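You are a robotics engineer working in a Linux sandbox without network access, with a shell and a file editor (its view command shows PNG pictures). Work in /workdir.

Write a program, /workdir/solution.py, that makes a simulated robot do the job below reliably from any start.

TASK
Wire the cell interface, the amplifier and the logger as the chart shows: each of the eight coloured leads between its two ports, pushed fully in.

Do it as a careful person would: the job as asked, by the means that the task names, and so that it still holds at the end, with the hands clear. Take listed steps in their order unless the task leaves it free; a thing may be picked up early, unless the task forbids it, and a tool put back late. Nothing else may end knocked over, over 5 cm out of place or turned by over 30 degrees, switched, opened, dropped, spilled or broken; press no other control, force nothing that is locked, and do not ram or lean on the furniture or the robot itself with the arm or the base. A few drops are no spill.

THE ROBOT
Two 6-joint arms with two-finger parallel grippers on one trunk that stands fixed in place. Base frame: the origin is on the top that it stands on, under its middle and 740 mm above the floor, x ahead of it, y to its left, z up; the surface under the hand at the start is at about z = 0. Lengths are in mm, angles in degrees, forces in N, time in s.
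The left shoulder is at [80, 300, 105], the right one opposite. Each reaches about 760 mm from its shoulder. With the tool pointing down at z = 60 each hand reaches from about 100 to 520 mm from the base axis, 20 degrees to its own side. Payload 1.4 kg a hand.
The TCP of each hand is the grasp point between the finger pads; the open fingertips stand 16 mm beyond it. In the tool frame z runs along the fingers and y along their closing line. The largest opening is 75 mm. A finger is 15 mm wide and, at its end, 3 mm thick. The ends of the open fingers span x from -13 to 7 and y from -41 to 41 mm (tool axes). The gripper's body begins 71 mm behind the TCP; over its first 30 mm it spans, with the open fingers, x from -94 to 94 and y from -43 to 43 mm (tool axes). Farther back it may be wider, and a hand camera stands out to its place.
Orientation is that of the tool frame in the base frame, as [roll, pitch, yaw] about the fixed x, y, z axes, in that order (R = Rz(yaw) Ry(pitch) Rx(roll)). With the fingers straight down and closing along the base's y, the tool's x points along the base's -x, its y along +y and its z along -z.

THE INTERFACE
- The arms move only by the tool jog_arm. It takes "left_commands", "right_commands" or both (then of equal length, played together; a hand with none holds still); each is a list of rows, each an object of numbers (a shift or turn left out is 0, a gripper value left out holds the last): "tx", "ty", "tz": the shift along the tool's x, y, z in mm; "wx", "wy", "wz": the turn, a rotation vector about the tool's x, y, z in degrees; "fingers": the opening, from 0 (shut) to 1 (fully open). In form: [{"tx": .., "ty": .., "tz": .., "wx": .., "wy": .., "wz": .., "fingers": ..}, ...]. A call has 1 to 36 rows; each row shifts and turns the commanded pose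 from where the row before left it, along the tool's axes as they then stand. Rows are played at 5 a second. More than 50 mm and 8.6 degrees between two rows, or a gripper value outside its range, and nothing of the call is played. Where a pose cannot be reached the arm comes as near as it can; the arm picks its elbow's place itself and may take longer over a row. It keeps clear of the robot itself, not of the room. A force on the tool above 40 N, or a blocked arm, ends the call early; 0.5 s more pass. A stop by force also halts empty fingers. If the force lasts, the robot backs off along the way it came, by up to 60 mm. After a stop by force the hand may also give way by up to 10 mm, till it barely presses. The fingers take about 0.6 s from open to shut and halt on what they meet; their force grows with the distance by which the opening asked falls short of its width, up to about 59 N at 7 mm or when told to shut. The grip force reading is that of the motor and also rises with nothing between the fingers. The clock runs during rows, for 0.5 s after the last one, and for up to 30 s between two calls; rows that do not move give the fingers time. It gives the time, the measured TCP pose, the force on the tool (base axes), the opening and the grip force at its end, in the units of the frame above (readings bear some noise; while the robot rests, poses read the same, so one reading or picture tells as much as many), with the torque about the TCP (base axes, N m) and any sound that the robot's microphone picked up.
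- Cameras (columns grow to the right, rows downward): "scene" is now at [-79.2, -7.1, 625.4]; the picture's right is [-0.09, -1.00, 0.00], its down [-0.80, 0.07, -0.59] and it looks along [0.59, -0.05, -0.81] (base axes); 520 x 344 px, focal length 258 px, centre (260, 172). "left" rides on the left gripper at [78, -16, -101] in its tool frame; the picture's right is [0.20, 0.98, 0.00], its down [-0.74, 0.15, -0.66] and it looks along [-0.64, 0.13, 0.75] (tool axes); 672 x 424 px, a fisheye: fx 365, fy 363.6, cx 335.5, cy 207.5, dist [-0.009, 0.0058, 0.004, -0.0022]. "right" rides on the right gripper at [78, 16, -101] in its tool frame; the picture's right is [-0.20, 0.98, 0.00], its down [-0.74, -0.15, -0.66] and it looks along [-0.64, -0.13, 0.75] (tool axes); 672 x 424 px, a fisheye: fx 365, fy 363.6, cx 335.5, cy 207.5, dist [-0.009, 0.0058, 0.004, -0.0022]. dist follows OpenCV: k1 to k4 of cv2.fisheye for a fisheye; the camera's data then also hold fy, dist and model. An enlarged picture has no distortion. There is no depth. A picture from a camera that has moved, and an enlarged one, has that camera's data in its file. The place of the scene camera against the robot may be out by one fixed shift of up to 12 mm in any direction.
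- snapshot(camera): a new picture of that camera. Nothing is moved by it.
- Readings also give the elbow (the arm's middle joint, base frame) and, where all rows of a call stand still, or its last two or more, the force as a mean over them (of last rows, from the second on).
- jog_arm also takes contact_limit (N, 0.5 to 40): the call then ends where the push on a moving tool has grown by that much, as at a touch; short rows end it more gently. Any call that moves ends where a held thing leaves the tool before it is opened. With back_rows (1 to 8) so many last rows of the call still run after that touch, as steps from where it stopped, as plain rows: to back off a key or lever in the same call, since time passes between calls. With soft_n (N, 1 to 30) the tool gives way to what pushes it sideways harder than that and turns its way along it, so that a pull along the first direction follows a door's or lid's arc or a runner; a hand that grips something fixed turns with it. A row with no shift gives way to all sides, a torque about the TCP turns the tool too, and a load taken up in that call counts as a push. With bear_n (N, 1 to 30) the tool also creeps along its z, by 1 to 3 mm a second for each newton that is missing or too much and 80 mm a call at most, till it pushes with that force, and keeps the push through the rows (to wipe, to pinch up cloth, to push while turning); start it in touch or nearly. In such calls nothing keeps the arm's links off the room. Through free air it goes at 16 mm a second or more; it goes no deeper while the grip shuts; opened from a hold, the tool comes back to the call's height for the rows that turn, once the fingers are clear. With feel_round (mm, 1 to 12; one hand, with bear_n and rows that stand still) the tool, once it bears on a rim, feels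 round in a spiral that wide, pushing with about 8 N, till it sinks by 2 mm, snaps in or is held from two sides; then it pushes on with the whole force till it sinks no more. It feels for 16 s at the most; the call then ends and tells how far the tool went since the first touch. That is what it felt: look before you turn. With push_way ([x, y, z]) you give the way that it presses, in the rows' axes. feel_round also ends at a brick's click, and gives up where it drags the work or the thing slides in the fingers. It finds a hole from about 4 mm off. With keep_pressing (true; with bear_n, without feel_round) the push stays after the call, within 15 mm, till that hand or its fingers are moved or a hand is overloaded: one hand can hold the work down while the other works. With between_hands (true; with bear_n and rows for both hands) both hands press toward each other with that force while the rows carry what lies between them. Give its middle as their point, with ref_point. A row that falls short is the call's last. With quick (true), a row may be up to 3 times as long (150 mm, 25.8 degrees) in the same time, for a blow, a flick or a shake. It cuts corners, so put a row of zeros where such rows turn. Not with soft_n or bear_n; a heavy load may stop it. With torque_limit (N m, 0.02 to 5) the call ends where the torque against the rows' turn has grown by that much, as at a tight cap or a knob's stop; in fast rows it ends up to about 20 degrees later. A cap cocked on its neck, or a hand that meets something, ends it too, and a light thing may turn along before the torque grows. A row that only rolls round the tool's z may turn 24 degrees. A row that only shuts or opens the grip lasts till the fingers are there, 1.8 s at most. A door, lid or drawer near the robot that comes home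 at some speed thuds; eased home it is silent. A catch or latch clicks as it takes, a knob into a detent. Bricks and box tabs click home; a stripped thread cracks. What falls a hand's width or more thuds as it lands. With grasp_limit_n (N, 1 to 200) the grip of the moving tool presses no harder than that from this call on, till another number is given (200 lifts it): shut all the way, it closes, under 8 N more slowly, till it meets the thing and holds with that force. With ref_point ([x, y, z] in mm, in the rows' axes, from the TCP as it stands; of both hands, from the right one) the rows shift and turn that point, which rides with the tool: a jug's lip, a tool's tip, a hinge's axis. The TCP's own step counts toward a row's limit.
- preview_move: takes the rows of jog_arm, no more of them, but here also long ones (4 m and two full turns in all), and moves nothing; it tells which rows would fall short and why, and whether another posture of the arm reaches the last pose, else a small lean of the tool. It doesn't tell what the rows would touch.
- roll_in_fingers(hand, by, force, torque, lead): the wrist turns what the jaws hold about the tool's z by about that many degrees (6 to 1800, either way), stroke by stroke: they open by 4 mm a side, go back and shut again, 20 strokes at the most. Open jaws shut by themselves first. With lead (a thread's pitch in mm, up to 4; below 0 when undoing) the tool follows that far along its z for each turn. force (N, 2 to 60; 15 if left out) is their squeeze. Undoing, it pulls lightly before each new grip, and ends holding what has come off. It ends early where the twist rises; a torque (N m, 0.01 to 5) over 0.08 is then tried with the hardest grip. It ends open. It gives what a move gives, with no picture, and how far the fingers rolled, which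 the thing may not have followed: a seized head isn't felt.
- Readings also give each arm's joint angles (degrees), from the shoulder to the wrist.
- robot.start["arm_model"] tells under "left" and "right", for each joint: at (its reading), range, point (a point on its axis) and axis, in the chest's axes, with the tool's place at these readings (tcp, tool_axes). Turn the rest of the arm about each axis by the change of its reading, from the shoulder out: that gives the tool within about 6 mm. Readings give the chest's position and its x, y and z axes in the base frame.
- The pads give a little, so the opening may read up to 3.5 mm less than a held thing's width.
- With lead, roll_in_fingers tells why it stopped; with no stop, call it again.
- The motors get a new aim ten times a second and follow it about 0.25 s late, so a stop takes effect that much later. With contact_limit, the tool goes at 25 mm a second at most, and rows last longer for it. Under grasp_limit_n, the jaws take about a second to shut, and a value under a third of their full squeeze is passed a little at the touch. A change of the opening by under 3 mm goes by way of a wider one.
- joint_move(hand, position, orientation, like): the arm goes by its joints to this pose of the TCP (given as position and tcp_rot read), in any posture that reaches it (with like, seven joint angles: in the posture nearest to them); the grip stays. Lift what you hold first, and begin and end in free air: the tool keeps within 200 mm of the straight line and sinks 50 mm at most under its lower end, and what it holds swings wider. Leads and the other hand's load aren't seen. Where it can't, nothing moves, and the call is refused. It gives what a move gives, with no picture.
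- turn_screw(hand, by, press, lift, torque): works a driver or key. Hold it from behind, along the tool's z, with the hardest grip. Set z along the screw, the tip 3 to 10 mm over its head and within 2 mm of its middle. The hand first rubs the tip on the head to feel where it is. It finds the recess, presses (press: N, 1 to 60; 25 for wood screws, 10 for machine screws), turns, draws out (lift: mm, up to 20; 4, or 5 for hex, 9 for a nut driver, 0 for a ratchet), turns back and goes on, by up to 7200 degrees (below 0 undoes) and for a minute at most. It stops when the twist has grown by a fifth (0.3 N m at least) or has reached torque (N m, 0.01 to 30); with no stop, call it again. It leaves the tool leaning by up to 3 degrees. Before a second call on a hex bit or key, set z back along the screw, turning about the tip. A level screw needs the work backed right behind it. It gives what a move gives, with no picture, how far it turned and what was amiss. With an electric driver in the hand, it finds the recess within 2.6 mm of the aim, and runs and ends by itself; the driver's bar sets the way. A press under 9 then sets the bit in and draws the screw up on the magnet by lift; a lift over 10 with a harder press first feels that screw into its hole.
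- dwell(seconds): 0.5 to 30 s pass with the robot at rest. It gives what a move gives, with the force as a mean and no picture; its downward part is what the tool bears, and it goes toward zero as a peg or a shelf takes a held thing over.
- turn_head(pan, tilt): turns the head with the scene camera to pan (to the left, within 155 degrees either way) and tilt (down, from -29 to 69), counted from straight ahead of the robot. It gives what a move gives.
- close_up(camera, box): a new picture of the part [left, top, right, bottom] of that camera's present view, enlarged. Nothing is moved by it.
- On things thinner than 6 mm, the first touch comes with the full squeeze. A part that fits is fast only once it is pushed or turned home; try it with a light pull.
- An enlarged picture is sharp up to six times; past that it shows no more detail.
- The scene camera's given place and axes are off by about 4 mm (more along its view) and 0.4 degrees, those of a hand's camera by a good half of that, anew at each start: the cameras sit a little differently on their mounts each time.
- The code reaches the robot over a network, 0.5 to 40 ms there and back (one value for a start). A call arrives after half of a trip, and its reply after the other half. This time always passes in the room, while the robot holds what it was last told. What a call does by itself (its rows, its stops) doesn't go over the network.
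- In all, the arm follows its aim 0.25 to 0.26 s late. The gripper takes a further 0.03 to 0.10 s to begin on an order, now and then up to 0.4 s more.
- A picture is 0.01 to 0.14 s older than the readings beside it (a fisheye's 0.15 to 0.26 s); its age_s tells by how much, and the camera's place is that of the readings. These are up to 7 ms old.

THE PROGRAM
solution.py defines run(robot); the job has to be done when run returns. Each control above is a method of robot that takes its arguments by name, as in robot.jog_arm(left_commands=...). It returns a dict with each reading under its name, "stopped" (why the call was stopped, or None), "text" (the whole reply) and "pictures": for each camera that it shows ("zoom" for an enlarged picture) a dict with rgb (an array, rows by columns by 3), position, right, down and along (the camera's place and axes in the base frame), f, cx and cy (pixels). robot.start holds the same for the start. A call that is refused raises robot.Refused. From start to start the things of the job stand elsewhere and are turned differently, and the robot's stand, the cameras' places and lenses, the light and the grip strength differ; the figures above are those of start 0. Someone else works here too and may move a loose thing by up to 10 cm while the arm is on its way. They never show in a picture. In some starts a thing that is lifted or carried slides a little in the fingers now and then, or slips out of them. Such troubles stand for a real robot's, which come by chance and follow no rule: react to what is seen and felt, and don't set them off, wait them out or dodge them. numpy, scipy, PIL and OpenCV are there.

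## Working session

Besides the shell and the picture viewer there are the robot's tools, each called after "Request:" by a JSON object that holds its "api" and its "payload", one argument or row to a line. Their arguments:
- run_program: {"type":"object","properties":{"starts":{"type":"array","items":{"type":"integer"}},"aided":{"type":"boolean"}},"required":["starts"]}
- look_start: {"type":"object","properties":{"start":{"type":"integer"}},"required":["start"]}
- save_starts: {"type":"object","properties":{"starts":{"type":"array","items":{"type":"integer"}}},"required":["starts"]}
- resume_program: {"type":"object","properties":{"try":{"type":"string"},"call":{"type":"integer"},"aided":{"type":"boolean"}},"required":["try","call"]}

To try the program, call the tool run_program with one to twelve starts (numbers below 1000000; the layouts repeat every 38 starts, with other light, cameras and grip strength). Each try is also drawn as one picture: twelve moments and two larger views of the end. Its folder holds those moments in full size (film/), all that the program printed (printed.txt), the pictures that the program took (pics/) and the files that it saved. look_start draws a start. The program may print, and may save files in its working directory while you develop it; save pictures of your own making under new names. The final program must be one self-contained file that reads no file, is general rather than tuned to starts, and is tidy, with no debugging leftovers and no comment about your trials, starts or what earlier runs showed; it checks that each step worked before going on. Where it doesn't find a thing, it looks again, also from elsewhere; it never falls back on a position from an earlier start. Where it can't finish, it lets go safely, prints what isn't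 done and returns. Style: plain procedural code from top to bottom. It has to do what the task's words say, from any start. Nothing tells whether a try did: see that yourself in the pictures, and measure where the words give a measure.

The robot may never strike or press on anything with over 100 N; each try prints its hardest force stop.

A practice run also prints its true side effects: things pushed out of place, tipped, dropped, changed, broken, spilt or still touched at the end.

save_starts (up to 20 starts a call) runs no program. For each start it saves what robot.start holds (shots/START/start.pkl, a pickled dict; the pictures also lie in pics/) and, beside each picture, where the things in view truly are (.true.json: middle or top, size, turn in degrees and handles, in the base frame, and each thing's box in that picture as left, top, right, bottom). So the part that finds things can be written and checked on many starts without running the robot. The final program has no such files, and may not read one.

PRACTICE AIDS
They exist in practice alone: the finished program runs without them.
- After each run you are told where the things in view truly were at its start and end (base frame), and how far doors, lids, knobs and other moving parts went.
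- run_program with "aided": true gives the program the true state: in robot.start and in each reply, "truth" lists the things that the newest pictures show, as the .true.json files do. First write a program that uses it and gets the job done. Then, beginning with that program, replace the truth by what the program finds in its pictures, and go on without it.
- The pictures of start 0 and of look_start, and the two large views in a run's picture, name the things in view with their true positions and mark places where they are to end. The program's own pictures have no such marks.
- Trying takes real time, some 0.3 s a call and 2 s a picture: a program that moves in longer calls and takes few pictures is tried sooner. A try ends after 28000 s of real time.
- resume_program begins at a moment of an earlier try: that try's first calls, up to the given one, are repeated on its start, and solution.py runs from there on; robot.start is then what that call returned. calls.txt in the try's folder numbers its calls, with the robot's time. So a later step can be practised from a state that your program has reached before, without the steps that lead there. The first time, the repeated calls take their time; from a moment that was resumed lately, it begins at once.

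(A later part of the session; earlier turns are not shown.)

```bash
cd /workdir && cat parts/p6_plan.py
```

```text
# ---------------------------------------------------------------- choosing the next step

PLUGGING_GRASPS = [(twist, LEAN) for twist in (0, 12, -12, 24, -24)]
ANY_GRASPS = [(twist + back, lean) for twist in (0, 14, -14, 28, -28) for lean in (LEAN, 22, 4) for back in (0, 180)]
HANGING = 8   # what a lead that hangs from a port counts, where a loose one counts 1


def stagings(job, blocks, port):
    """For each hand that can plug into a port, the pose before that port to which it brings the plug."""
    T, found = port_pose(job.belief, port), {}
    for hand, back in product(SIDE, (18, 12, 6)):
        outer, inner = (plug @ inverse(USUAL_GRIP) for plug in (at_depth(T, -back - 6, 12), at_depth(T, FULL_DEPTH + 12)))
        if reach_joints(job, hand, inner) is not None and fits(job, blocks, hand, [outer], hand_balls(hand, 24, None)):
            found.setdefault(hand, at_depth(T, -back, 12))
    return found


def from_panels(job, points):
    """How far points lie in front of the rack."""
    beyond = [abs(apply(inverse(port_pose(job.belief, (box, 0))), points) - box_span(box).mean(0))
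              - np.diff(box_span(box), axis=0) / 2 for box in range(3)]
    return np.linalg.norm(np.maximum(beyond, 0)[..., :2], axis=-1).min(0)


def anchor_of(job, colour):
    """The bend of a lead behind its plug that is already in; None if neither is."""
    return next((apply(seat_pose(job, port), BEND) for port in CHART[colour] if port in job.seated), None)


def other_leads(job, table, colour):
    """A map of what is in the way. Leads that hang from a port count far more: one that is caught drags its box."""
    others = {name: lead for name, lead in table.leads.items() if name != colour}
    hanging = sum(lead * (name in job.seated.values()) for name, lead in others.items())
    eye, spots = table.view['pose'][:3, 3], TABLE - TABLE[0, 0]
    beneath = [sample(hanging, (spots + (TABLE - eye) * (z - HALF) / (eye[2] - z))[..., 1::-1])
               for z in range(3, 44, 5)]
    return sum(others.values()) + HANGING * np.max(beneath, 0)


def under_fingers(others, plug, twist):
    """The values of a map along the pin of a plug, and where the fingers come down on it."""
    pin = apply(plug, points_of(np.arange(14, 33, 2), steps(3, 3), [0]))
    return on_table(others, np.r_[pin, apply(plug @ pose(turn(z=twist)), points_of(steps(12, 2), steps(18, 3), [0]))])


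def hemmed_in(others, plug):
    """The share of the room for the fingers at a plug that hanging leads take up."""
    return (under_fingers(others, plug, 0) > HANGING / 2).mean()


def best_grasp(job, case, hand, plug, grasps):
    """The cost, twist and lean of the best grasp: clear of other leads, and unlike those that failed here.

    None if the hand has no room.
    """
    failed = [step.grasp for step in job.failed
              if step.hand == hand and np.linalg.norm(step.thing.pose[:3, 3] - plug[:3, 3]) < 20]
    costs = []
    for twist, lean in grasps:
        likeness = sum(0.25 + np.exp(-np.hypot(wrapped(twist - old[0]), lean - old[1]) / 25) for old in failed)
        costs.append((700 * under_fingers(case.others, plug, twist).mean() + 160 * likeness
                      + 2 * abs(wrapped(twist, 90)) + 0.1 * abs(twist) + 0.3 * (LEAN - lean), twist, lean))
    return next((grasp for grasp in sorted(costs) if can_grasp(job, case.blocks, hand, plug, *grasp[1:])), None)


def unease(job, case, places, ahead=(0, 15)):
    """What it costs for a plug to lie at each of the places: other leads, the rack, the robot and the table's ends.

    ahead: how much farther on it may come to lie.
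    """
    x, y, _ = middles = np.array([place[:3, 3] for place in places]).T
    crowd = np.mean([on_table(case.crowd, [apply(place, [far, 0, 0]) for place in places]) for far in ahead], axis=0)
    return (600 * crowd + 3 * np.maximum(0, 110 - from_panels(job, middles.T)) + 1.5 * np.maximum(0, 190 - x)
            + 2 * np.maximum(0, 190 - np.hypot(x - 60, abs(y) - 300)) + 2 * np.maximum(0, abs(y - job.wall - 600) - 440))


def place_round(pivot, way, distance):
    """The pose of the far plug of a lead that comes out of a port, bends at the pivot and runs off this way."""
    return level_pose([*pivot[:2], HALF] + distance * turn(z=way)[:, 0], np.sign(way) * min(abs(way) - 35, 100))


def laying_places(job, case, pivot):
    """Where a hand may lay the far plug of a lead that comes from the pivot, and the costs."""
    sides, ways, distances = points_of([1, -1], np.arange(84, 156, 7), np.arange(165, 286, 30)).T
    places = [place_round(pivot, way, distance) for way, distance in zip(sides * ways, distances)]
    return places, unease(job, case, places) + np.maximum(0, 225 - distances)


def landing_places(job, case, first, second):
    """Where a lead that goes into its first port may let its far plug down, and the costs.

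    The stiff lead sets the distance. On its way to the second port it should not cross itself before the camera.
    """
    pivot, on = apply(seat_pose(job, first), BEND), (seat_pose(job, second) - seat_pose(job, first))[1, 3]
    ways = points_of([1, -1], np.arange(84, 137, 4)).prod(1)
    places = [place_round(pivot, way, 183 + 0.8 * abs(way)) for way in ways]
    return places, unease(job, case, places, (-25, 0, 30)) + 250 * (ways * on < 0) * (abs(on) < 150)


def steps_to_go(job, blocks, plug, takers):
    """About how many steps it takes till one of the takers can take a plug at this pose for plugging."""
    for count, (hands, grasps) in enumerate(((takers, PLUGGING_GRASPS), (takers, ANY_GRASPS), (SIDE, ANY_GRASPS))):
        if any(can_grasp(job, blocks, hand, plug, *grasp) for grasp in grasps for hand in hands):
            return count
    return 12


def best_place(job, blocks, places, costs, takers, step_cost, allowed):
    """The cost and the pose of the best allowed place, with step_cost for each further step that is to be expected."""
    costs, best = costs + job.chance.uniform(0, 5, len(places)), (np.inf, None)
    for index in costs.argsort():
        cost = costs[index] if costs[index] < best[0] and allowed(places[index]) else np.inf
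        for off, ahead in ((0, 35), (-25, 10), (25, 10), (0, 0), (0, -25)):
            if cost < best[0]:
                likely = places[index] @ pose(turn(z=off), [ahead, off, 0])
                cost += step_cost / 5 * steps_to_go(job, blocks, likely, takers)
        if cost < best[0]:
            best = cost, places[index]
    return best


def can_lay(job, blocks, hand, grip, spot):
    T = spot @ inverse(grip)
    return fits(job, blocks, hand, [T, hover(T)], hand_balls(hand, 28, None), 10)


def can_land(job, hand, landing):
    """Whether a hand can let the far end of a lead down at this pose."""
    x, y, _ = apply(landing, [60, 0, 0])
    return (150 < np.hypot(x - 60, y - 300 * SIDE[hand]) < 580 and x > 140 and abs(y - job.wall - 600) < 540
            and from_panels(job, [landing[:3, 3]])[0] > 60)


def new_step(cost, hand, thing, grasp, goal, pick=pick_plug, port=None, landing=None, low=False):
    """A hand picks a thing and takes it to the pose goal: high or low over the table, and from there into a port."""
    return SimpleNamespace(cost=cost + grasp[0] + 800 * max(0, 1.65 - thing.score), hand=hand, thing=thing,
                           grasp=grasp[1:], goal=goal, pick=pick, port=port, landing=landing, low=low)


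def snared(job, case, plug):
    """Whether a plug lies among hanging leads, so that one of them may get between the fingers."""
    return hemmed_in(case.others, plug.pose) > 0.2 and job.moves[case.colour] < 4


def plugging_steps(job, case):
    """The ways to take a plug straight to one of its ports."""
    for plug, port, hand in product(case.plugs, case.ports, SIDE):
        if hand not in case.ports[port] or snared(job, case, plug):
            continue
        grasp, cost, landing = best_grasp(job, case, hand, plug.pose, PLUGGING_GRASPS), 0, None
        if grasp is None:
            continue
        for second in set(case.ports) - {port}:
            cost, landing = best_place(job, case.blocks, *landing_places(job, case, port, second), case.ports[second],
                                       300, lambda T: can_land(job, hand, T))
        yield new_step(cost, hand, plug, grasp, case.ports[port][hand], port=port, landing=landing)


def moving_steps(job, case):
    """The ways to take a plug up only to lay it, or the lead's other end, where it can be taken for plugging.

    A snared plug is only shifted a little.
    """
    other_end, moves = pose(turn(z=180), [-SPAN - 80, 0, 0]), job.moves[case.colour]
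    for plug, hand in product(case.plugs, SIDE):
        grasp, low = best_grasp(job, case, hand, plug.pose, ANY_GRASPS), snared(job, case, plug)
        if grasp is None:
            continue
        grip, flown = grip_after(plug.pose, grasp[1], grasp_pose(plug.pose, *grasp[1:])), case.anchor is None and not low
        if low:
            places = [shifted(plug.pose, 40 * turn(z=way)[:, 0]) for way in range(0, 360, 30)]
            costs = unease(job, case, places) / 3
        elif flown:
            places = [level_pose([x, y, HALF], side * heading) for x, y, side, heading
                      in points_of([190, 230, 270], steps(400, 50), [1, -1], [90, 75])]
            costs = unease(job, case, places) + 0.5 * unease(job, case, [T @ other_end for T in places])
        else:
            places, costs = laying_places(job, case, case.anchor)

        def allowed(goal):
            return ((case.anchor is None or np.linalg.norm(apply(goal, BEND) - case.anchor) < SPAN - 15)
                    and (not flown or can_land(job, hand, goal @ other_end))
                    and can_lay(job, case.blocks, hand, grip, goal))

        for end in [np.eye(4), other_end] if flown else [np.eye(4)]:
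            cost, place = best_place(job, case.blocks, places, costs, case.takers, 50 if low else 500 * (1 + moves),
                                     lambda T: allowed(T @ end))
            if place is not None:
                yield new_step(cost + 100 * moves, hand, plug, grasp, place @ end, low=low,
                               landing=place @ end @ other_end if flown else None)


def drawing_steps(job, case):
    """The ways to draw the far plug of a begun lead nearer by its cable, for when no hand can take it."""
    if case.anchor is None or job.moves[case.colour] > 6:
        return
    points = TABLE[case.lead > 0]
    points = points[abs(np.linalg.norm(points - case.anchor, axis=1) - 260) < 110]
    distances = np.linalg.norm(points - case.anchor, axis=1)
    if not np.any(distances > 215):
        return
    far = points[distances.argmax()]
    for point, hand in product(points[distances.argsort()[::60]], SIDE):
        away = np.degrees(np.arctan2(*(far - point)[1::-1]))
        cable = cable_at(case.lead, level_pose(point, away))
        grasp = None if cable is None else best_grasp(job, case, hand, cable, ANY_GRASPS)
        if grasp is None:
            continue
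        grip = grip_after(cable, grasp[1], grasp_pose(cable, *grasp[1:]))
        places = [level_pose(far - 75 * turn(z=away + off)[:, 0], away) for off in steps(60, 20)]

        def allowed(place):
            goal = shifted(cable, place[:3, 3] - far)
            return (np.linalg.norm(goal[:3, 3] - case.anchor) < np.linalg.norm(cable[:3, 3] - case.anchor)
                    and can_lay(job, case.blocks, hand, grip, goal))

        cost, place = best_place(job, case.blocks, places, unease(job, case, places) / 3, case.takers, 20, allowed)
        if place is not None:
            yield new_step(cost + 100 * job.moves[case.colour] + np.linalg.norm(far - point), hand,
                           SimpleNamespace(colour=case.colour, pose=cable, score=2), grasp,
                           shifted(cable, place[:3, 3] - far), pick=pick_cable, low=True)


def far_end_of(case, plug):
    """About where the bend at the other end of a plug's lead is."""
    if case.anchor is not None:
        return case.anchor
    if len(case.plugs) == 2 and case.plugs[1].score > 1.55:
        return apply(case.plugs[case.plugs[0] is plug].pose, BEND)
    ways = np.r_[TABLE[case.lead > 0], [apply(plug.pose, BEND)]] - plug.pose[:3, 3]
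    distances = np.linalg.norm(ways, axis=1)
    farthest = np.argmax(distances * (distances < SPAN + 110))
    return plug.pose[:3, 3] + ways[farthest] * max(0.88, 220 / distances[farthest])


def case_of(job, table, searched, colour):
    """All that bears on the next step with a lead. Its takers are the hands that reach one of its empty ports."""
    blocks, others = obstacles(job), other_leads(job, table, colour)
    ports = {port: stagings(job, blocks, port) for port in CHART[colour] if port not in job.seated}
    return SimpleNamespace(colour=colour, lead=table.leads[colour], plugs=find_plugs(job, searched, colour),
                           anchor=anchor_of(job, colour), ports=ports, takers=sorted(set().union(*ports.values())),
                           blocks=blocks, others=others, crowd=cv2.GaussianBlur(others, (0, 0), 22))


def choose_step(job, table, searched):
    """The best step, with the plugs taken from the map searched; None if there is none.

    A begun lead comes first, then those nearest to the rack, where the finished ones will hang.
    """
    turns, best = {}, SimpleNamespace(cost=np.inf)
    for colour in unfinished(job):
        ahead = np.average(TABLE[..., 0], weights=table.leads[colour] + 1e-9)
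        turns[colour] = (4000 - 5 * ahead if anchor_of(job, colour) is None else 0) + 150 * job.failures[colour]
    for colour in sorted(turns, key=turns.get):
        if turns[colour] > best.cost:
            break
        case = case_of(job, table, searched, colour)
        for least, ways in ((0, plugging_steps), (200, moving_steps), (700, drawing_steps)):
            for step in ways(job, case) if turns[colour] + least < best.cost else ():
                step.cost += turns[colour] + least + job.chance.uniform(0, 1 + 60 * job.failures[colour])
                step.case, best = case, min(best, step, key=lambda step: step.cost)
    return best if best.cost < np.inf else None


# ---------------------------------------------------------------- the job

def get_ready(job):
    """Lifts both arms out of the head's view, and finds the cameras' mounts, the wall and the boxes."""
    for hand in SIDE:
        raised = tool_pose(job.aim[hand][:3, 3] + [-20, 0, 65], 0, 20)
        path = sweep(hand, [joints_for(hand, job.aim[hand]), joints_for(hand, raised), RAISED], 42)
        play(job, hand, [forward(hand, q) for q in path], 48, FULL_OPENING)
        measure_mount(job, hand)
        play(job, hand, [forward(hand, q) for q in sweep(hand, [RAISED, PARKED], 42)], 48)
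    for view in head_views(job):
        boxes = find_boxes(view)
        if boxes:
            break
    else:
        raise Trouble('the three boxes were not found')
    for box, T in boxes.items():
        place_box(job, box, T)
    for box, T in boxes.items():
        seen, information, _ = fit_edges(view, T, disc_outline(range(PORTS[box])), (4, 3, 2, 2), (15, 15, 15, 1, 1, 5))
        learn(job, view, (box, 0), seen, information)
    job.wall = find_wall(view)


def calibrate(job, hand, sights):
    """Looks at ports from several postures, the first from afar, to learn how the arm is off its readings."""
    first = True
    for port, heading, lean, distance in sights:
        ahead = np.array([78, 0, -101]) + distance * np.array([-0.39, 0, 0.92])
        T = tool_pose(port_pose(job.belief, port)[:3, 3], heading, lean) @ pose(place=-ahead)
        if not fits(job, obstacles(job), hand, [T], hand_balls(hand, 0, None), 25):
            continue
        try:
            travel(job, hand, [T], 0)
            picture = hand_view(job, hand, ahead, 200 if first else 160)
            seen = sight_port(job, picture, port, port_pose(job.belief, port), 39 if first else 10, least=0.7)
            learn(job, picture, port, *seen[:2])
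            first = False
        except Trouble as trouble:
            print(f'calibrating the {hand} arm: {trouble}')
    park(job, hand)
    if first:
        raise Trouble(f'the {hand} hand does not see the panels')


def withdraw(job, hand):
    """Opens the fingers, lifts the hand clear and parks it."""
    if job.reply[hand + '_gripper_width'] < 20:
        set_fingers(job, hand, 24)
    job.grip[hand] = None
    for lift, outward in ((0, 0), (20, -10), (0, 50), (40, -20), (40, 50), (60, -30)):
        try:
            T = where(job, hand)
            shift = turn(z=outward_of(hand, T[:3, 3])) @ [outward, 0, lift]
            if outward or T[2, 3] < 80:
                move(job, hand, [shifted(hover(T), shift)], 14, rest=0, free=False)
            park(job, hand)
            break
        except Trouble as trouble:
            print(f'parking the {hand} arm: {trouble}')
    else:
        raise Trouble(f'the {hand} arm cannot be parked')
    while job.lessons:
        learn(job, *job.lessons.pop())


def put_back(job, step, pivot):
    """Lays the held plug at a free place, or else on the table close by.

    One that may have a hanging lead between the fingers goes back to where it came from.
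    """
    hand, case, blocks, spot = step.hand, step.case, obstacles(job), step.thing.pose
    if not hemmed_in(case.others, spot):
        spot = best_place(job, blocks, *laying_places(job, case, pivot), case.takers, 300,
                          lambda T: can_lay(job, blocks, hand, job.grip[hand], T))[1]
    if spot is not None:
        with suppress(Trouble):
            if not step.low:
                bring(job, hand, spot, pivot)
            return lay_down(job, hand, spot)
    held = where(job, hand) @ job.grip[hand]
    for back, share in points_of([0, 30, 60, 100, 150], [1, 0.5, 0]):
        spot = level_pose([held[0, 3] - back, held[1, 3], HALF], share * heading_of(held))
        if can_lay(job, blocks, hand, job.grip[hand], spot) and from_panels(job, [spot[:3, 3]])[0] > 70:
            with suppress(Trouble):
                travel(job, hand, [hover(spot @ inverse(job.grip[hand]))])
                return lay_down(job, hand, spot)


def do_step(job, step):
    colour, hand, pivot = step.case.colour, step.hand, far_end_of(step.case, step.thing)
    try:
        step.pick(job, hand, step.thing, *step.grasp)
        if not step.low:
            bring(job, hand, step.goal, pivot, step.landing)
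        pivot = pivot if step.landing is None else apply(step.landing, BEND)
        if step.port is None:
            lay_down(job, hand, step.goal)
            job.moves[colour] += 1
            job.failures[colour] += 0.3
        else:
            carry(job, hand, [step.goal], 12)
            seat(job, hand, colour, step.port)
            make_sure(job, hand, step.port)
            job.moves[colour] = job.failures[colour] = 0
    except Trouble as trouble:
        print(f'{colour} lead: {trouble}')
        job.failures[colour] += 1
        job.failed.append(step)
        if job.grip[hand] is not None and holds_plug(job, hand):
            put_back(job, step, pivot)
    withdraw(job, hand)


def check_ports(job):
    """Looks at every port once more, and mends what has come loose."""
    blocks = obstacles(job)
    hands = {port: min(stagings(job, blocks, port) or SIDE, key=lambda hand: -SIDE[hand] * seat_pose(job, port)[1, 3])
             for port in job.seated}
    for hand in SIDE:
        for port in sorted(port for port in hands if hands[port] == hand):
            try:
                make_sure(job, hand, port)
            except Trouble as trouble:
                print(f'checking port {port}: {trouble}')
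                withdraw(job, hand)
        withdraw(job, hand)


def search_by_hand(job, table):
    """Lets the hands look over the table bit by bit; returns the best step with a plug that they see, or None."""
    found = []
    for hand, side in SIDE.items():
        for spot in points_of([170, 280], side * np.arange(60, 500, 140), [HALF]):
            with suppress(Trouble):
                picture = look_down(job, hand, spot, outward_of(hand, spot) / 2, 260, FULL_OPENING, 160)
                found.append(choose_step(job, table, map_leads(job, picture)))
        withdraw(job, hand)
    return min(filter(None, found), key=lambda step: step.cost, default=None)


def wire(job):
    """Does one step after the other till all leads are in, or till no step is left or too many have failed."""
    for _ in range(60):
        table = survey(job)
        if not unfinished(job):
            check_ports(job)
            if not unfinished(job):
                return
            continue
        step = choose_step(job, table, table) or search_by_hand(job, table)
        if step is None or len(job.failed) > 24:
            return
        do_step(job, step)


def run(robot):
    start = robot.start
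    job = SimpleNamespace(robot=robot, reply=start, aim={hand: read_pose(start, hand) for hand in SIDE},
                          belief=np.zeros(len(FIRST_DOUBT)), doubt=np.diag(np.square(FIRST_DOUBT)), lessons=[],
                          wall=None, seated={}, checked=set(), grip=dict.fromkeys(SIDE), snapped=False, engaged=False,
                          missed=[], failed=[], failures=Counter(), moves=Counter(), chance=np.random.default_rng(1))
    job.given_mount = {hand: inverse(job.aim[hand]) @ given_pose(start['pictures'][hand]) for hand in SIDE}
    job.mount = dict(job.given_mount)
    try:
        get_ready(job)
        calibrate(job, 'left', [((INTERFACE, 3), -10, 42, 290), ((INTERFACE, 2), 0, 35, 270), ((INTERFACE, 0), 35, 42, 190),
                                ((AMPLIFIER, 1), -40, 30, 190), ((AMPLIFIER, 3), 0, 45, 190)])
        calibrate(job, 'right', [((AMPLIFIER, 4), 15, 42, 290), ((LOGGER, 0), 0, 35, 250), ((LOGGER, 0), -30, 42, 190),
                                 ((AMPLIFIER, 6), 40, 30, 190), ((AMPLIFIER, 3), 0, 45, 190)])
        wire(job)
    except (Trouble, robot.Refused) as trouble:
        print('stopped:', trouble)
    undone = [colour for colour, ports in CHART.items() if not job.checked.issuperset(ports)]
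    print('not done, or not seen to be fully in: ' + ', '.join(undone) if undone else 'all eight leads are fully in')
```

```bash
cd /workdir && cat parts/p3_belief.py
```

```text
# ---------------------------------------------------------------- calibration

# One Kalman filter holds, for each arm, the offsets of its joints, their sag under the hand's weight and
# the error of its camera's mount; then the error of the scene camera; then x, y and heading of each box.
ARM_AT, MOUNT_AT, BOXES_AT = {'left': 0, 'right': 18}, {'left': 12, 'right': 30, 'scene': 36}, 42
ARM_DOUBT = [1.5, 2, 2, 2, 2, 2.5] + [1] * 6 + [0.7, 0.7, 1, 0.25, 0.25, 0.25]
FIRST_DOUBT = ARM_DOUBT * 2 + [7, 7, 8, 0.5, 0.5, 0.5] + [30, 30, 8] * 3


def joint_errors(belief, hand, q):
    offsets, sags = belief[ARM_AT[hand]:ARM_AT[hand] + 12].reshape(2, 6)
    return offsets + sags * jacobian(hand, q, [-30, 0, -110])[2] / 300


def true_pose(belief, hand, read):
    q = joints_for(hand, read)
    return forward(hand, q + joint_errors(belief, hand, q))


def reading_for(belief, hand, T):
    """What the arm reads when its tool truly is at T."""
    q = joints_for(hand, T)
    return forward(hand, q - joint_errors(belief, hand, q - joint_errors(belief, hand, q)))


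def where(job, hand):
    return true_pose(job.belief, hand, read_pose(job.reply, hand))


def camera_pose(job, belief, picture):
    camera = picture['camera']
    error = from_vector(belief[MOUNT_AT[camera]:MOUNT_AT[camera] + 6])
    if camera == 'scene':
        return given_pose(picture) @ error
    return true_pose(belief, camera, picture['read']) @ job.mount[camera] @ error


def port_pose(belief, port):
    x, y, heading = belief[BOXES_AT + 3 * port[0]:][:3]
    return level_pose([x, y, PORT_Z], heading) @ pose(place=[0, -PITCH * port[1], 0])


def seat_pose(job, port):
    """The pose of a plug that is fully in."""
    return port_pose(job.belief, port) @ pose(place=[-COLLAR, 0, 0])


def unfinished(job):
    return [colour for colour, ports in CHART.items() if any(port not in job.seated for port in ports)]


def doubt_box(job, box):
    at = BOXES_AT + 3 * box
    job.doubt[at:at + 3, at:at + 3] += np.diag([1.5, 1.0, 0.4]) ** 2


def place_box(job, box, T):
    job.belief[BOXES_AT + 3 * box:][:3] = *T[:2, 3], heading_of(T)
    doubt_box(job, box)


def learn(job, picture, port, seen, information):
    """Corrects the belief by the pose at which a picture showed a port."""
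    measured = inverse(picture['pose']) @ seen

    def miss(belief):
        return to_vector(inverse(measured) @ inverse(camera_pose(job, belief, picture)) @ port_pose(belief, port))

    belief, at = job.belief, MOUNT_AT[picture['camera']]
    for _ in range(2):
        missed = miss(belief)
        slopes = np.array([miss(belief + nudge) - missed for nudge in 0.01 * np.eye(len(belief))]).T / 0.01
        play = slopes[:, at:at + 6] * ([0.6, 0.6, 0.6, 0.3, 0.3, 0.3] if picture['camera'] in SIDE else 0.03)
        noise = (2 * np.linalg.inv(information + 1e-3 * np.eye(6)) + play @ play.T
                 + np.diag([0.5, 0.2, 0.5, 0.3, 1.0, 0.4]) ** 2)
        gain = job.doubt @ slopes.T @ np.linalg.inv(slopes @ job.doubt @ slopes.T + noise)
        belief = job.belief - gain @ (missed - slopes @ (belief - job.belief))
    job.belief, job.doubt = belief, job.doubt - gain @ slopes @ job.doubt


# ---------------------------------------------------------------- the view from the head

TABLE = grid_of(np.arange(0, 560), np.arange(-780, 781), [HALF])[:, :, 0]


def scene_view(job, region, focus=900):
    """One sharp picture of a region (a list of points), pieced together from enlargements."""
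    whole = dict(job.robot.snapshot(camera='scene')['pictures']['scene'], camera='scene')
    whole['pose'] = camera_pose(job, job.belief, whole)
    size, zoom = np.array(whole['rgb'].shape[1::-1]), focus / whole['f']
    at, last = pixels(whole, region) * zoom, np.floor(size * zoom - size)
    low = np.clip(at.min(0), 0, last).astype(int)
    high = np.clip(at.max(0) - size, low, last).astype(int)
    view = dict(whole, rgb=np.zeros((*(high - low + size)[::-1], 3), np.uint8), f=focus,
                cx=whole['cx'] * zoom - low[0], cy=whole['cy'] * zoom - low[1])
    for corner in points_of(*[np.linspace(a, b, int(np.ceil((b - a) / (n - 6))) + 1)
                              for a, b, n in zip(low, high, size)]):
        tile = job.robot.close_up(camera='scene', box=(np.r_[corner, corner + size] / zoom).tolist())
        tile = tile['pictures']['zoom']
        scale = focus / tile['f']
        place = np.array([[scale, 0, view['cx'] - scale * tile['cx']], [0, scale, view['cy'] - scale * tile['cy']]])
        cv2.warpAffine(tile['rgb'], place, view['rgb'].shape[1::-1], view['rgb'], cv2.INTER_LINEAR,
                       cv2.BORDER_TRANSPARENT)
    return view


def table_view(job):
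    sides = (-750, 750) if job.wall is None else (job.wall, job.wall + 1200)
    return scene_view(job, [[x, y, z] for x, z in ((25, 0), (500, 90)) for y in sides])


def head_views(job):
    """Pictures of the table, each with the head turned another way."""
    for pan, tilt in ((0, 60), (0, 48), (15, 55), (-15, 55)):
        job.robot.turn_head(pan=pan, tilt=tilt)
        yield table_view(job)


def find_boxes(view):
    """The poses of the three boxes, by the rows of discs on their panels; None if one is missing."""
    step, field = 1.5, edge_field(view, 1.2)
    spots = grid_of(np.arange(280, 540, step), np.arange(-540, 580, step), [PORT_Z])[:, :, 0]
    discs = {}
    for heading in range(-30, 31, 15):
        T, outline = level_pose((0, 0, 0), heading), disc_outline([0], 20)
        score = np.hstack([edge_scores(view, field, T, outline, strip.reshape(-1, 3)).reshape(strip.shape[:2])
                           for strip in np.array_split(spots, 24, axis=1)])
        discs[heading] = cv2.GaussianBlur(cv2.dilate(score, np.ones((3, 3))), (0, 0), 0.8)
    light = sum(sample(logarithm(view, 1.5).mean(2), pixels(view, spots + [0, y, 0])) for y in (-7, 7)) / 2

    def at_port(image, heading, place):
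        way = turn(z=heading)[1::-1, 1] * PITCH / step
        return cv2.warpAffine(image, np.c_[np.eye(2), place * way], image.shape[::-1])

    boxes = {}
    for box in (AMPLIFIER, INTERFACE, LOGGER):
        allowed, best = 1, 0.7
        if box != AMPLIFIER:
            beside = apply(inverse(boxes[AMPLIFIER]), spots)
            gap = beside[..., 1] - 5 * PITCH if box == INTERFACE else -beside[..., 1] - 7 * PITCH
            allowed = (gap > 35) & (gap < 160) & (abs(beside[..., 0]) < 120)
        for heading in range(-36, 37):
            score = np.mean([at_port(discs[round(heading / 15) * 15], heading, k) for k in range(PORTS[box])], 0)
            if box == AMPLIFIER:   # its last two discs are white and black
                score += 0.15 * np.clip(at_port(light, heading, 6) - at_port(light, heading, 7), 0, 1)
            score *= allowed
            if score.max() > best:
                best, boxes[box] = score.max(), level_pose(spots.reshape(-1, 3)[score.argmax()], heading)
        if box not in boxes:
            return None
    return boxes


def follow_box(job, view, box):
    """Corrects the belief if a box has shifted; tells whether the box was found."""
    expected, outline = port_pose(job.belief, (box, 0)), disc_outline(range(PORTS[box]), 20)
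    plugs = silhouettes(view, [apply(seat_pose(job, port), points_of([-24, 16], [-8, 8], [-8, 8]))
                               for port in job.seated])
    shown = sample(plugs, pixels(view, apply(expected, outline[0]))[None])[0] == 0
    outline, field = tuple(part[shown] for part in outline), edge_field(view, 1.5)
    for reach in (0, 30, 110):
        shifts, best = points_of(steps(reach, 2), steps(reach, 2), [0]), -1
        for heading in steps(reach / 4, 2):
            T = expected @ pose(turn(z=heading))
            scores = edge_scores(view, field, T, outline, shifts)
            if scores.max() > best:
                best, found = scores.max(), shifted(T, shifts[scores.argmax()])
        seen, _, share = fit_edges(view, found, outline, (4, 3, 2, 2), (8, 8, 0.1, 0.1, 0.1, 3), dark=True)
        if share > 0.68:
            if abs(apply(seen, outline[0]) - apply(expected, outline[0])).max() > 3:
                place_box(job, box, seen)
            return True
    return False


def find_wall(view):
    """The y of the line where the table meets the wall on the right."""
    strip = TABLE[200:, :420] * [1, 1, 0]
    at = pixels(view, strip)
    slope = abs(cv2.Sobel(sample(logarithm(view, 1.0).mean(2), at), -1, 1, 0))
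    return strip[0, np.median(slope * (at[..., 0] < view['rgb'].shape[1] - 5), axis=0).argmax(), 1]


def fingers_in(job, picture):
    """The corners of the two fingers in a hand's picture."""
    half = job.reply[picture['camera'] + '_gripper_width'] / 2
    return [apply(picture['tool'], [(x, side * (half + y), z) for x, z, thick in FINGER for y in (0, thick)])
            for side in (1, -1)]


def parked_robot():
    """The corners of those parts of the parked robot that hide some of the table from the head."""
    solids = [points_of([-50, 50], [-50, 50], [0, 40]), points_of([-50, 32], [-800, 800], [0])]
    for hand, side in SIDE.items():
        solids.append(np.concatenate([joint + points_of([-38, 22], [-38, 38], [-15, 15])
                                      for joint in links(hand, PARKED)[0][:2]]))
        solids.append(points_of([20, 97], [195 * side, 350 * side], [0, 5]))
        solids.append(points_of([-20, 106], [258 * side, 346 * side], [0, 138]))
    return solids


def hidden_table(job, view):
    """Where the boxes or the plugs in them hide the table, and where the robot's black and white parts do."""
    rack = [apply(port_pose(job.belief, (box, 0)), points_of(*box_span(box).T)) for box in range(3)]
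    rack += [np.r_[left[[0, 1, 4, 5]], right[[2, 3, 6, 7]]] for left, right in zip(rack, rack[1:])]
    rack += [apply(seat_pose(job, port), points_of([-14, 16], [-8, 8], [-8, 8])) for port in job.seated]
    robot = fingers_in(job, view) if view['camera'] in SIDE else parked_robot()
    at, far = pixels(view, TABLE), port_pose(job.belief, (AMPLIFIER, 0))[0, 3] + 90
    outside = (abs(TABLE[..., 1] - job.wall - 588) > 578) | (TABLE[..., 0] > far)
    return (sample(1 - silhouettes(view, rack), at) == 0) | outside, sample(silhouettes(view, robot), at) > 0


def without_specks(mask, least):
    _, labels, sizes, _ = cv2.connectedComponentsWithStats(np.uint8(mask))
    return np.float32(mask & (sizes[labels, cv2.CC_STAT_AREA] >= least))


def map_leads(job, view):
    """The table in a picture: for each lead, the colour of the bare table and a map of where the lead lies.

    The white lead is told from the table's lit parts, the black one from its shaded parts.
    """
    above, (rack, robot) = sample(view['rgb'], pixels(view, TABLE)), hidden_table(job, view)
    bare = np.where((rack | robot)[..., None], np.median(above[~rack & ~robot], 0), cv2.blur(above, (3, 3)))
    lit = cv2.resize(percentile_filter(bare[::5, ::5], 68, (13, 13, 1)).astype(np.float32), above.shape[1::-1])
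    grounds = {**dict.fromkeys(CHART, lit), 'black': cv2.medianBlur(above, 51)}
    masks = {**colour_masks(above, lit), 'black': colour_masks(above, grounds['black'])['black']}
    masks['black'] &= cv2.dilate(np.uint8(rack), np.ones((13, 13))) == 0
    masks = {colour: mask & ~rack & (~robot | (colour in HUES)) for colour, mask in masks.items()}
    leads = {colour: without_specks(masks[colour], 35) for colour in HUES}
    for colour in ('white', 'black'):   # the pins and the shadows of the other leads do not count
        apart = cv2.dilate(sum(leads.values()), np.ones((11, 11))) == 0
        leads[colour] = without_specks(masks[colour] & apart, 110 if colour in unfinished(job) else 220)
    return SimpleNamespace(view=view, grounds=grounds, masks=masks, leads=leads)


def survey(job):
    """Looks at the boxes and the leads from the head."""
    for view in head_views(job):
        if all([follow_box(job, view, box) for box in range(3)]):
            return map_leads(job, view)
    raise Trouble('a box is no longer found')


def on_table(image, points):
    """The values of a map of the table at some points."""
    return sample(image, (np.asarray(points) - TABLE[0, 0])[None, :, 1::-1])[0]


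def cable_behind(lead, plug):
    """How much of a cable runs on from the tail of a plug at this pose, from 0 to 1."""
    fan = np.array([[turn(z=off)[:, 0] * -back for off in steps(45, 5)] for back in (14, 18, 22, 26)]) + [TAIL, 0, 0]
    return on_table(lead, apply(plug, fan.reshape(-1, 3))).reshape(4, -1).max(1).mean()


def find_plugs(job, table, colour):
    """The loose plugs of a lead."""
    lead, found, plugs = table.leads[colour], [], []
    filled = cv2.GaussianBlur(np.float32(table.masks[colour]), (0, 0), 5)
    shifts, zoom = points_of(steps(6, 1.5), steps(6, 1.5), [0]), 1.7 if table.view['camera'] in SIDE else 1
    while filled.max() > 0.44 and len(found) < 10:
        spot = np.unravel_index(filled.argmax(), filled.shape)
        cv2.circle(filled, spot[::-1], 19, 0, -1)
        near = crop(table.view, TABLE[spot], round(60 * zoom))
        field, mask = edge_field(near, zoom), np.float32(colour_masks(near['rgb'], table.grounds[colour][spot])[colour])
        fitted = search_plug(near, field, mask, [level_pose(TABLE[spot], h) for h in range(0, 360, 12)], shifts)
        T = max(fitted, key=lambda pair: pair[0] + 0.3 * cable_behind(lead, pair[1]))[1]
        score, T = search_plug(near, field, mask, [T @ pose(turn(z=h)) for h in steps(9, 3)], shifts / 3, 1.0)[0]
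        misses = sum(name == colour and np.linalg.norm(place - T[:3, 3]) < 12 for name, place in job.missed)
        found.append((score + 0.3 * cable_behind(lead, T) - 0.2 * misses, T))
    for score, T in sorted(found, key=lambda pair: -pair[0]):
        if score > 1.3 and all(np.linalg.norm(T[:3, 3] - other.pose[:3, 3]) > 28 for other in plugs):
            plugs.append(SimpleNamespace(colour=colour, pose=T, score=score))
    return plugs[:sum(port not in job.seated for port in CHART[colour])]


def cable_at(lead, near):
    """The pose of a lead's bare cable close to the pose near, and headed about alike; None if there is none."""
    points, middle = TABLE[lead > 0], near[:3, 3]
    for _ in range(3):
        piece = points[np.linalg.norm(points - middle, axis=1) < 14]
        if len(piece) < 40:
            return None
        middle = piece.mean(0)
    (across, along), axes = np.linalg.eigh(np.cov(piece[:, :2].T))
    off = wrapped(np.degrees(np.arctan2(axes[1, 1], axes[0, 1])) - heading_of(near), 90)
    return level_pose(middle, heading_of(near) + off) if across < 7 and along > 40 else None


# ---------------------------------------------------------------- the view from a hand

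def hand_view(job, hand, point, half):
    """An enlarged picture from a hand's camera, round a point given in the tool's frame."""
    whole = job.robot.start['pictures'][hand]
    way = apply(inverse(job.mount[hand]), point)
    aside = np.hypot(way[0], way[1]) + 1e-9
    middle = way[:2] / aside * np.arctan2(aside, way[2]) * whole['f'] + [whole['cx'], whole['cy']]
    middle = np.clip(middle, half, np.array(whole['rgb'].shape[1::-1]) - half)
    picture = job.robot.close_up(camera=hand, box=np.r_[middle - half, middle + half].tolist())['pictures']['zoom']
    picture = dict(picture, camera=hand, read=given_pose(picture) @ inverse(job.given_mount[hand]))
    return dict(picture, pose=camera_pose(job, job.belief, picture), tool=true_pose(job.belief, hand, picture['read']))


def measure_mount(job, hand):
    """Finds where a hand's camera truly sits, by the tips of the open fingers against the wall."""
    tips = np.array([[7, 39.2, 16], [7, -39.2, 16]])
    picture = dict(hand_view(job, hand, tips.mean(0), 150), pose=job.mount[hand])
    grey, sums, targets = cv2.GaussianBlur(picture['rgb'].mean(2), (0, 0), 1), 0, 0
    for tip, (u, v) in zip(tips, pixels(picture, tips).astype(int)):
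        left, top = max(u - 60, 0), max(v - 60, 0)
        window = grey[top:v + 60, left:u + 60]
        dark = window < (np.median(window[:10]) + np.percentile(window, 2)) / 2
        row = np.argmax(dark.sum(1) >= 4)
        if row == 0:
            return
        column = np.nonzero(dark[row:row + 4])[1].mean()
        ray = job.mount[hand][:3, :3] @ [left + column - picture['cx'], top + row - picture['cy'], picture['f']]
        across = np.eye(3) - np.outer(ray, ray) / (ray @ ray)
        sums, targets = sums + across, targets + across @ tip
    place = np.linalg.solve(sums, targets)
    if np.linalg.norm(place - job.mount[hand][:3, 3]) < 12:
        job.mount[hand] = pose(job.mount[hand][:3, :3], place)


def unhidden(job, picture, T, outline, plugs=()):
    """The part of an outline at the pose T that neither the fingers nor these plugs hide."""
    solids = fingers_in(job, picture) + [apply(plug, points_of([-12, 15], [-7.5, 7.5], [-7.5, 7.5])) for plug in plugs]
    shown = sample(1 - silhouettes(picture, solids), pixels(picture, apply(T, outline[0]))[None])[0] > 0
    return outline[0][shown], outline[1][shown]


def sight_port(job, picture, port, expected, reach, plugs=(), least=0.4):
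    """The pose of a port in a hand's picture, the information on it, and the share of the discs' rims found.

    reach: how far off it may be.
    """
    plugs = [*plugs, *(expected @ inverse(port_pose(job.belief, port)) @ seat_pose(job, other)
                       for other in job.seated)]
    places = np.arange(PORTS[port[0]]) - port[1]
    outline = unhidden(job, picture, expected, disc_outline(places, 16 if reach > 15 else 40), plugs)
    if len(outline[0]) < 12:
        raise Trouble('the panel is hidden')
    step = 1.5 if reach > 15 else 0.5
    scale = picture['f'] / np.linalg.norm(eye_of(picture, expected))
    field = edge_field(picture, 0.7 * step * scale)
    shifts = points_of([0], steps(reach, step), steps(reach, step)) @ expected[:3, :3].T
    toward = -eye_of(picture, expected) / np.linalg.norm(eye_of(picture, expected))
    best = -1
    for depth, roll in points_of(steps(reach / 2, 3 * reach / 8 + 2), steps(reach / 6, 2)):
        T = expected @ pose(turn(*(roll * toward)), depth * toward)
        scores = edge_scores(picture, field, T, outline, shifts)
        if scores.max() > best:
            best, found = scores.max(), shifted(T, shifts[scores.argmax()])
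    give, fitted = [5] * 3 + [reach / 10 + 0.7] * 3, []
    for slip in (0, -PITCH, PITCH) if reach > 15 else (0,):   # the row also matches one place off
        T = found @ pose(place=[0, slip, 0])
        outline = unhidden(job, picture, T, disc_outline(places, 60), plugs)
        if len(outline[0]) > 12:
            fitted.append(fit_edges(picture, T, outline, (6, 4, 3, 2, 2), give, dark=True))
    fitted.sort(key=lambda fit: 0.002 * abs(apply(inverse(expected), fit[0][:3, 3])[1]) - fit[2])
    if not fitted or fitted[0][2] < least:
        raise Trouble('the panel is not seen well')
    return fitted[0]


def fit_plug(job, picture, mask, poses, shifts, give):
    """Searches the poses with the shifts for a plug and fits the best finds; returns a score and the pose."""
    scale = picture['f'] / np.linalg.norm(eye_of(picture, poses[0]))
    fine, fitted = edge_field(picture, 0.2 * scale, True), []
    for _, T in search_plug(picture, edge_field(picture, 0.45 * scale, True), mask, poses, shifts, 1.5)[:4]:
        for reaches in ((10, 7, 5), (4, 3, 2, 2)):
            outline = unhidden(job, picture, T, plug_outline(eye_of(picture, T), 0.7))
            if len(outline[0]) > 40:
                T = fit_edges(picture, T, outline, reaches, give)[0]
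        fitted.append(T)
    return search_plug(picture, fine, None, fitted, np.zeros((1, 3)), 0.7)[0]


def sight_lying_plug(job, picture, plug):
    """The pose of a plug on the table in a hand's picture. It may lie tilted on another lead."""
    around = apply(plug.pose, points_of(steps(30, 5), [-25, -20, -15, 15, 20, 25], [-HALF]))
    ground = np.median(sample(picture['rgb'], pixels(picture, around)[None])[0], axis=0)
    masks = colour_masks(picture['rgb'], ground)
    mask = masks[plug.colour] if plug.colour != 'white' else ~np.any([masks[c] for c in masks if c != 'white'], 0)
    mask = 0.4 * cv2.GaussianBlur(mask.astype(np.float32), (0, 0), 2)
    shifts = points_of(steps(14, 0.8), steps(12, 0.8), [0]) @ plug.pose[:3, :3].T
    flat = [plug.pose @ pose(turn(z=h)) for h in steps(18, 6)]
    tilted = [plug.pose @ pose(turn(z=h) @ turn(y=pitch) @ turn(x=roll), [0, 0, abs(roll) / 15 + abs(pitch) / 5])
              for h, pitch, roll in points_of(steps(18, 9), [-10, 0, 10, 20], np.arange(-30, 46, 15))]
    toward = picture['pose'][:3, 3] - plug.pose[:3, 3]
    nearer, best = [shifted(T, 12 * toward / np.linalg.norm(toward)) for T in flat], (0, None)
    for hint, poses, enough in ((mask, flat, 1), (mask, nearer, 0.65), (None, flat, 0.55),
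                                (None if plug.colour == 'black' else mask, tilted, 0.55)):
        if best[0] < enough:
            best = max(best, fit_plug(job, picture, hint, poses, shifts, (3, 3, 3, 6, 5, 5)), key=lambda fit: fit[0])
    if best[0] < 0.36:
        job.missed.append((plug.colour, plug.pose[:3, 3]))
        raise Trouble('the plug is not where it was')
    return best[1]


def sight_held_plug(job, picture, grip):
    """The pose of the held plug in the tool's frame: its place by its back, its tilt by the far edge of its top."""
    start = picture['tool'] @ grip
    picture = crop(picture, start[:3, 3], 150)
    field, eye = edge_field(picture, 1.5, True), eye_of(picture, start)
    points, tangents = plug_outline(eye, 0.7)
    back = tuple(part[abs(points[:, 0] + 11) < 1.1] for part in (points, tangents))
    shifts, best = points_of([0], steps(2, 0.2), steps(6, 0.2)) @ start[:3, :3].T, -1
    for depth in steps(8, 2):
        T = start @ pose(place=-depth * eye / np.linalg.norm(eye))
        scores = edge_scores(picture, field, T, back, shifts) - 0.0006 * depth ** 2
        if scores.max() > best:
            best, found = scores.max(), shifted(T, shifts[scores.argmax()])
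    found = fit_edges(picture, found, back, (3, 2, 2), (2, 1, 2, 0.7, 0.1, 0.1))[0]
    far, hinge = (points_of([10], steps(4.5, 0.5), [HALF]), np.tile([0, 1.0, 0], (19, 1))), pose(place=[-10, 0, HALF])
    tilted = {pitch: found @ hinge @ pose(turn(y=pitch)) @ inverse(hinge) for pitch in steps(14, 0.25)}
    T = tilted[max(tilted, key=lambda pitch: edge_scores(picture, field, tilted[pitch], far, np.zeros((1, 3)))[0]
                   * (0.45 + 0.55 * np.exp(-(pitch / 5) ** 2)) * (eye_of(picture, tilted[pitch])[2] > HALF + 5))]
    outline = unhidden(job, picture, T, plug_outline(eye_of(picture, T), 0.5))
    if best < 0.33 or len(outline[0]) < 40:
        raise Trouble('the plug is not seen well in the fingers')
    return inverse(picture['tool']) @ fit_edges(picture, T, outline, (2, 2), (2, 1, 2, 0.7, 3, 0.4))[0]
```

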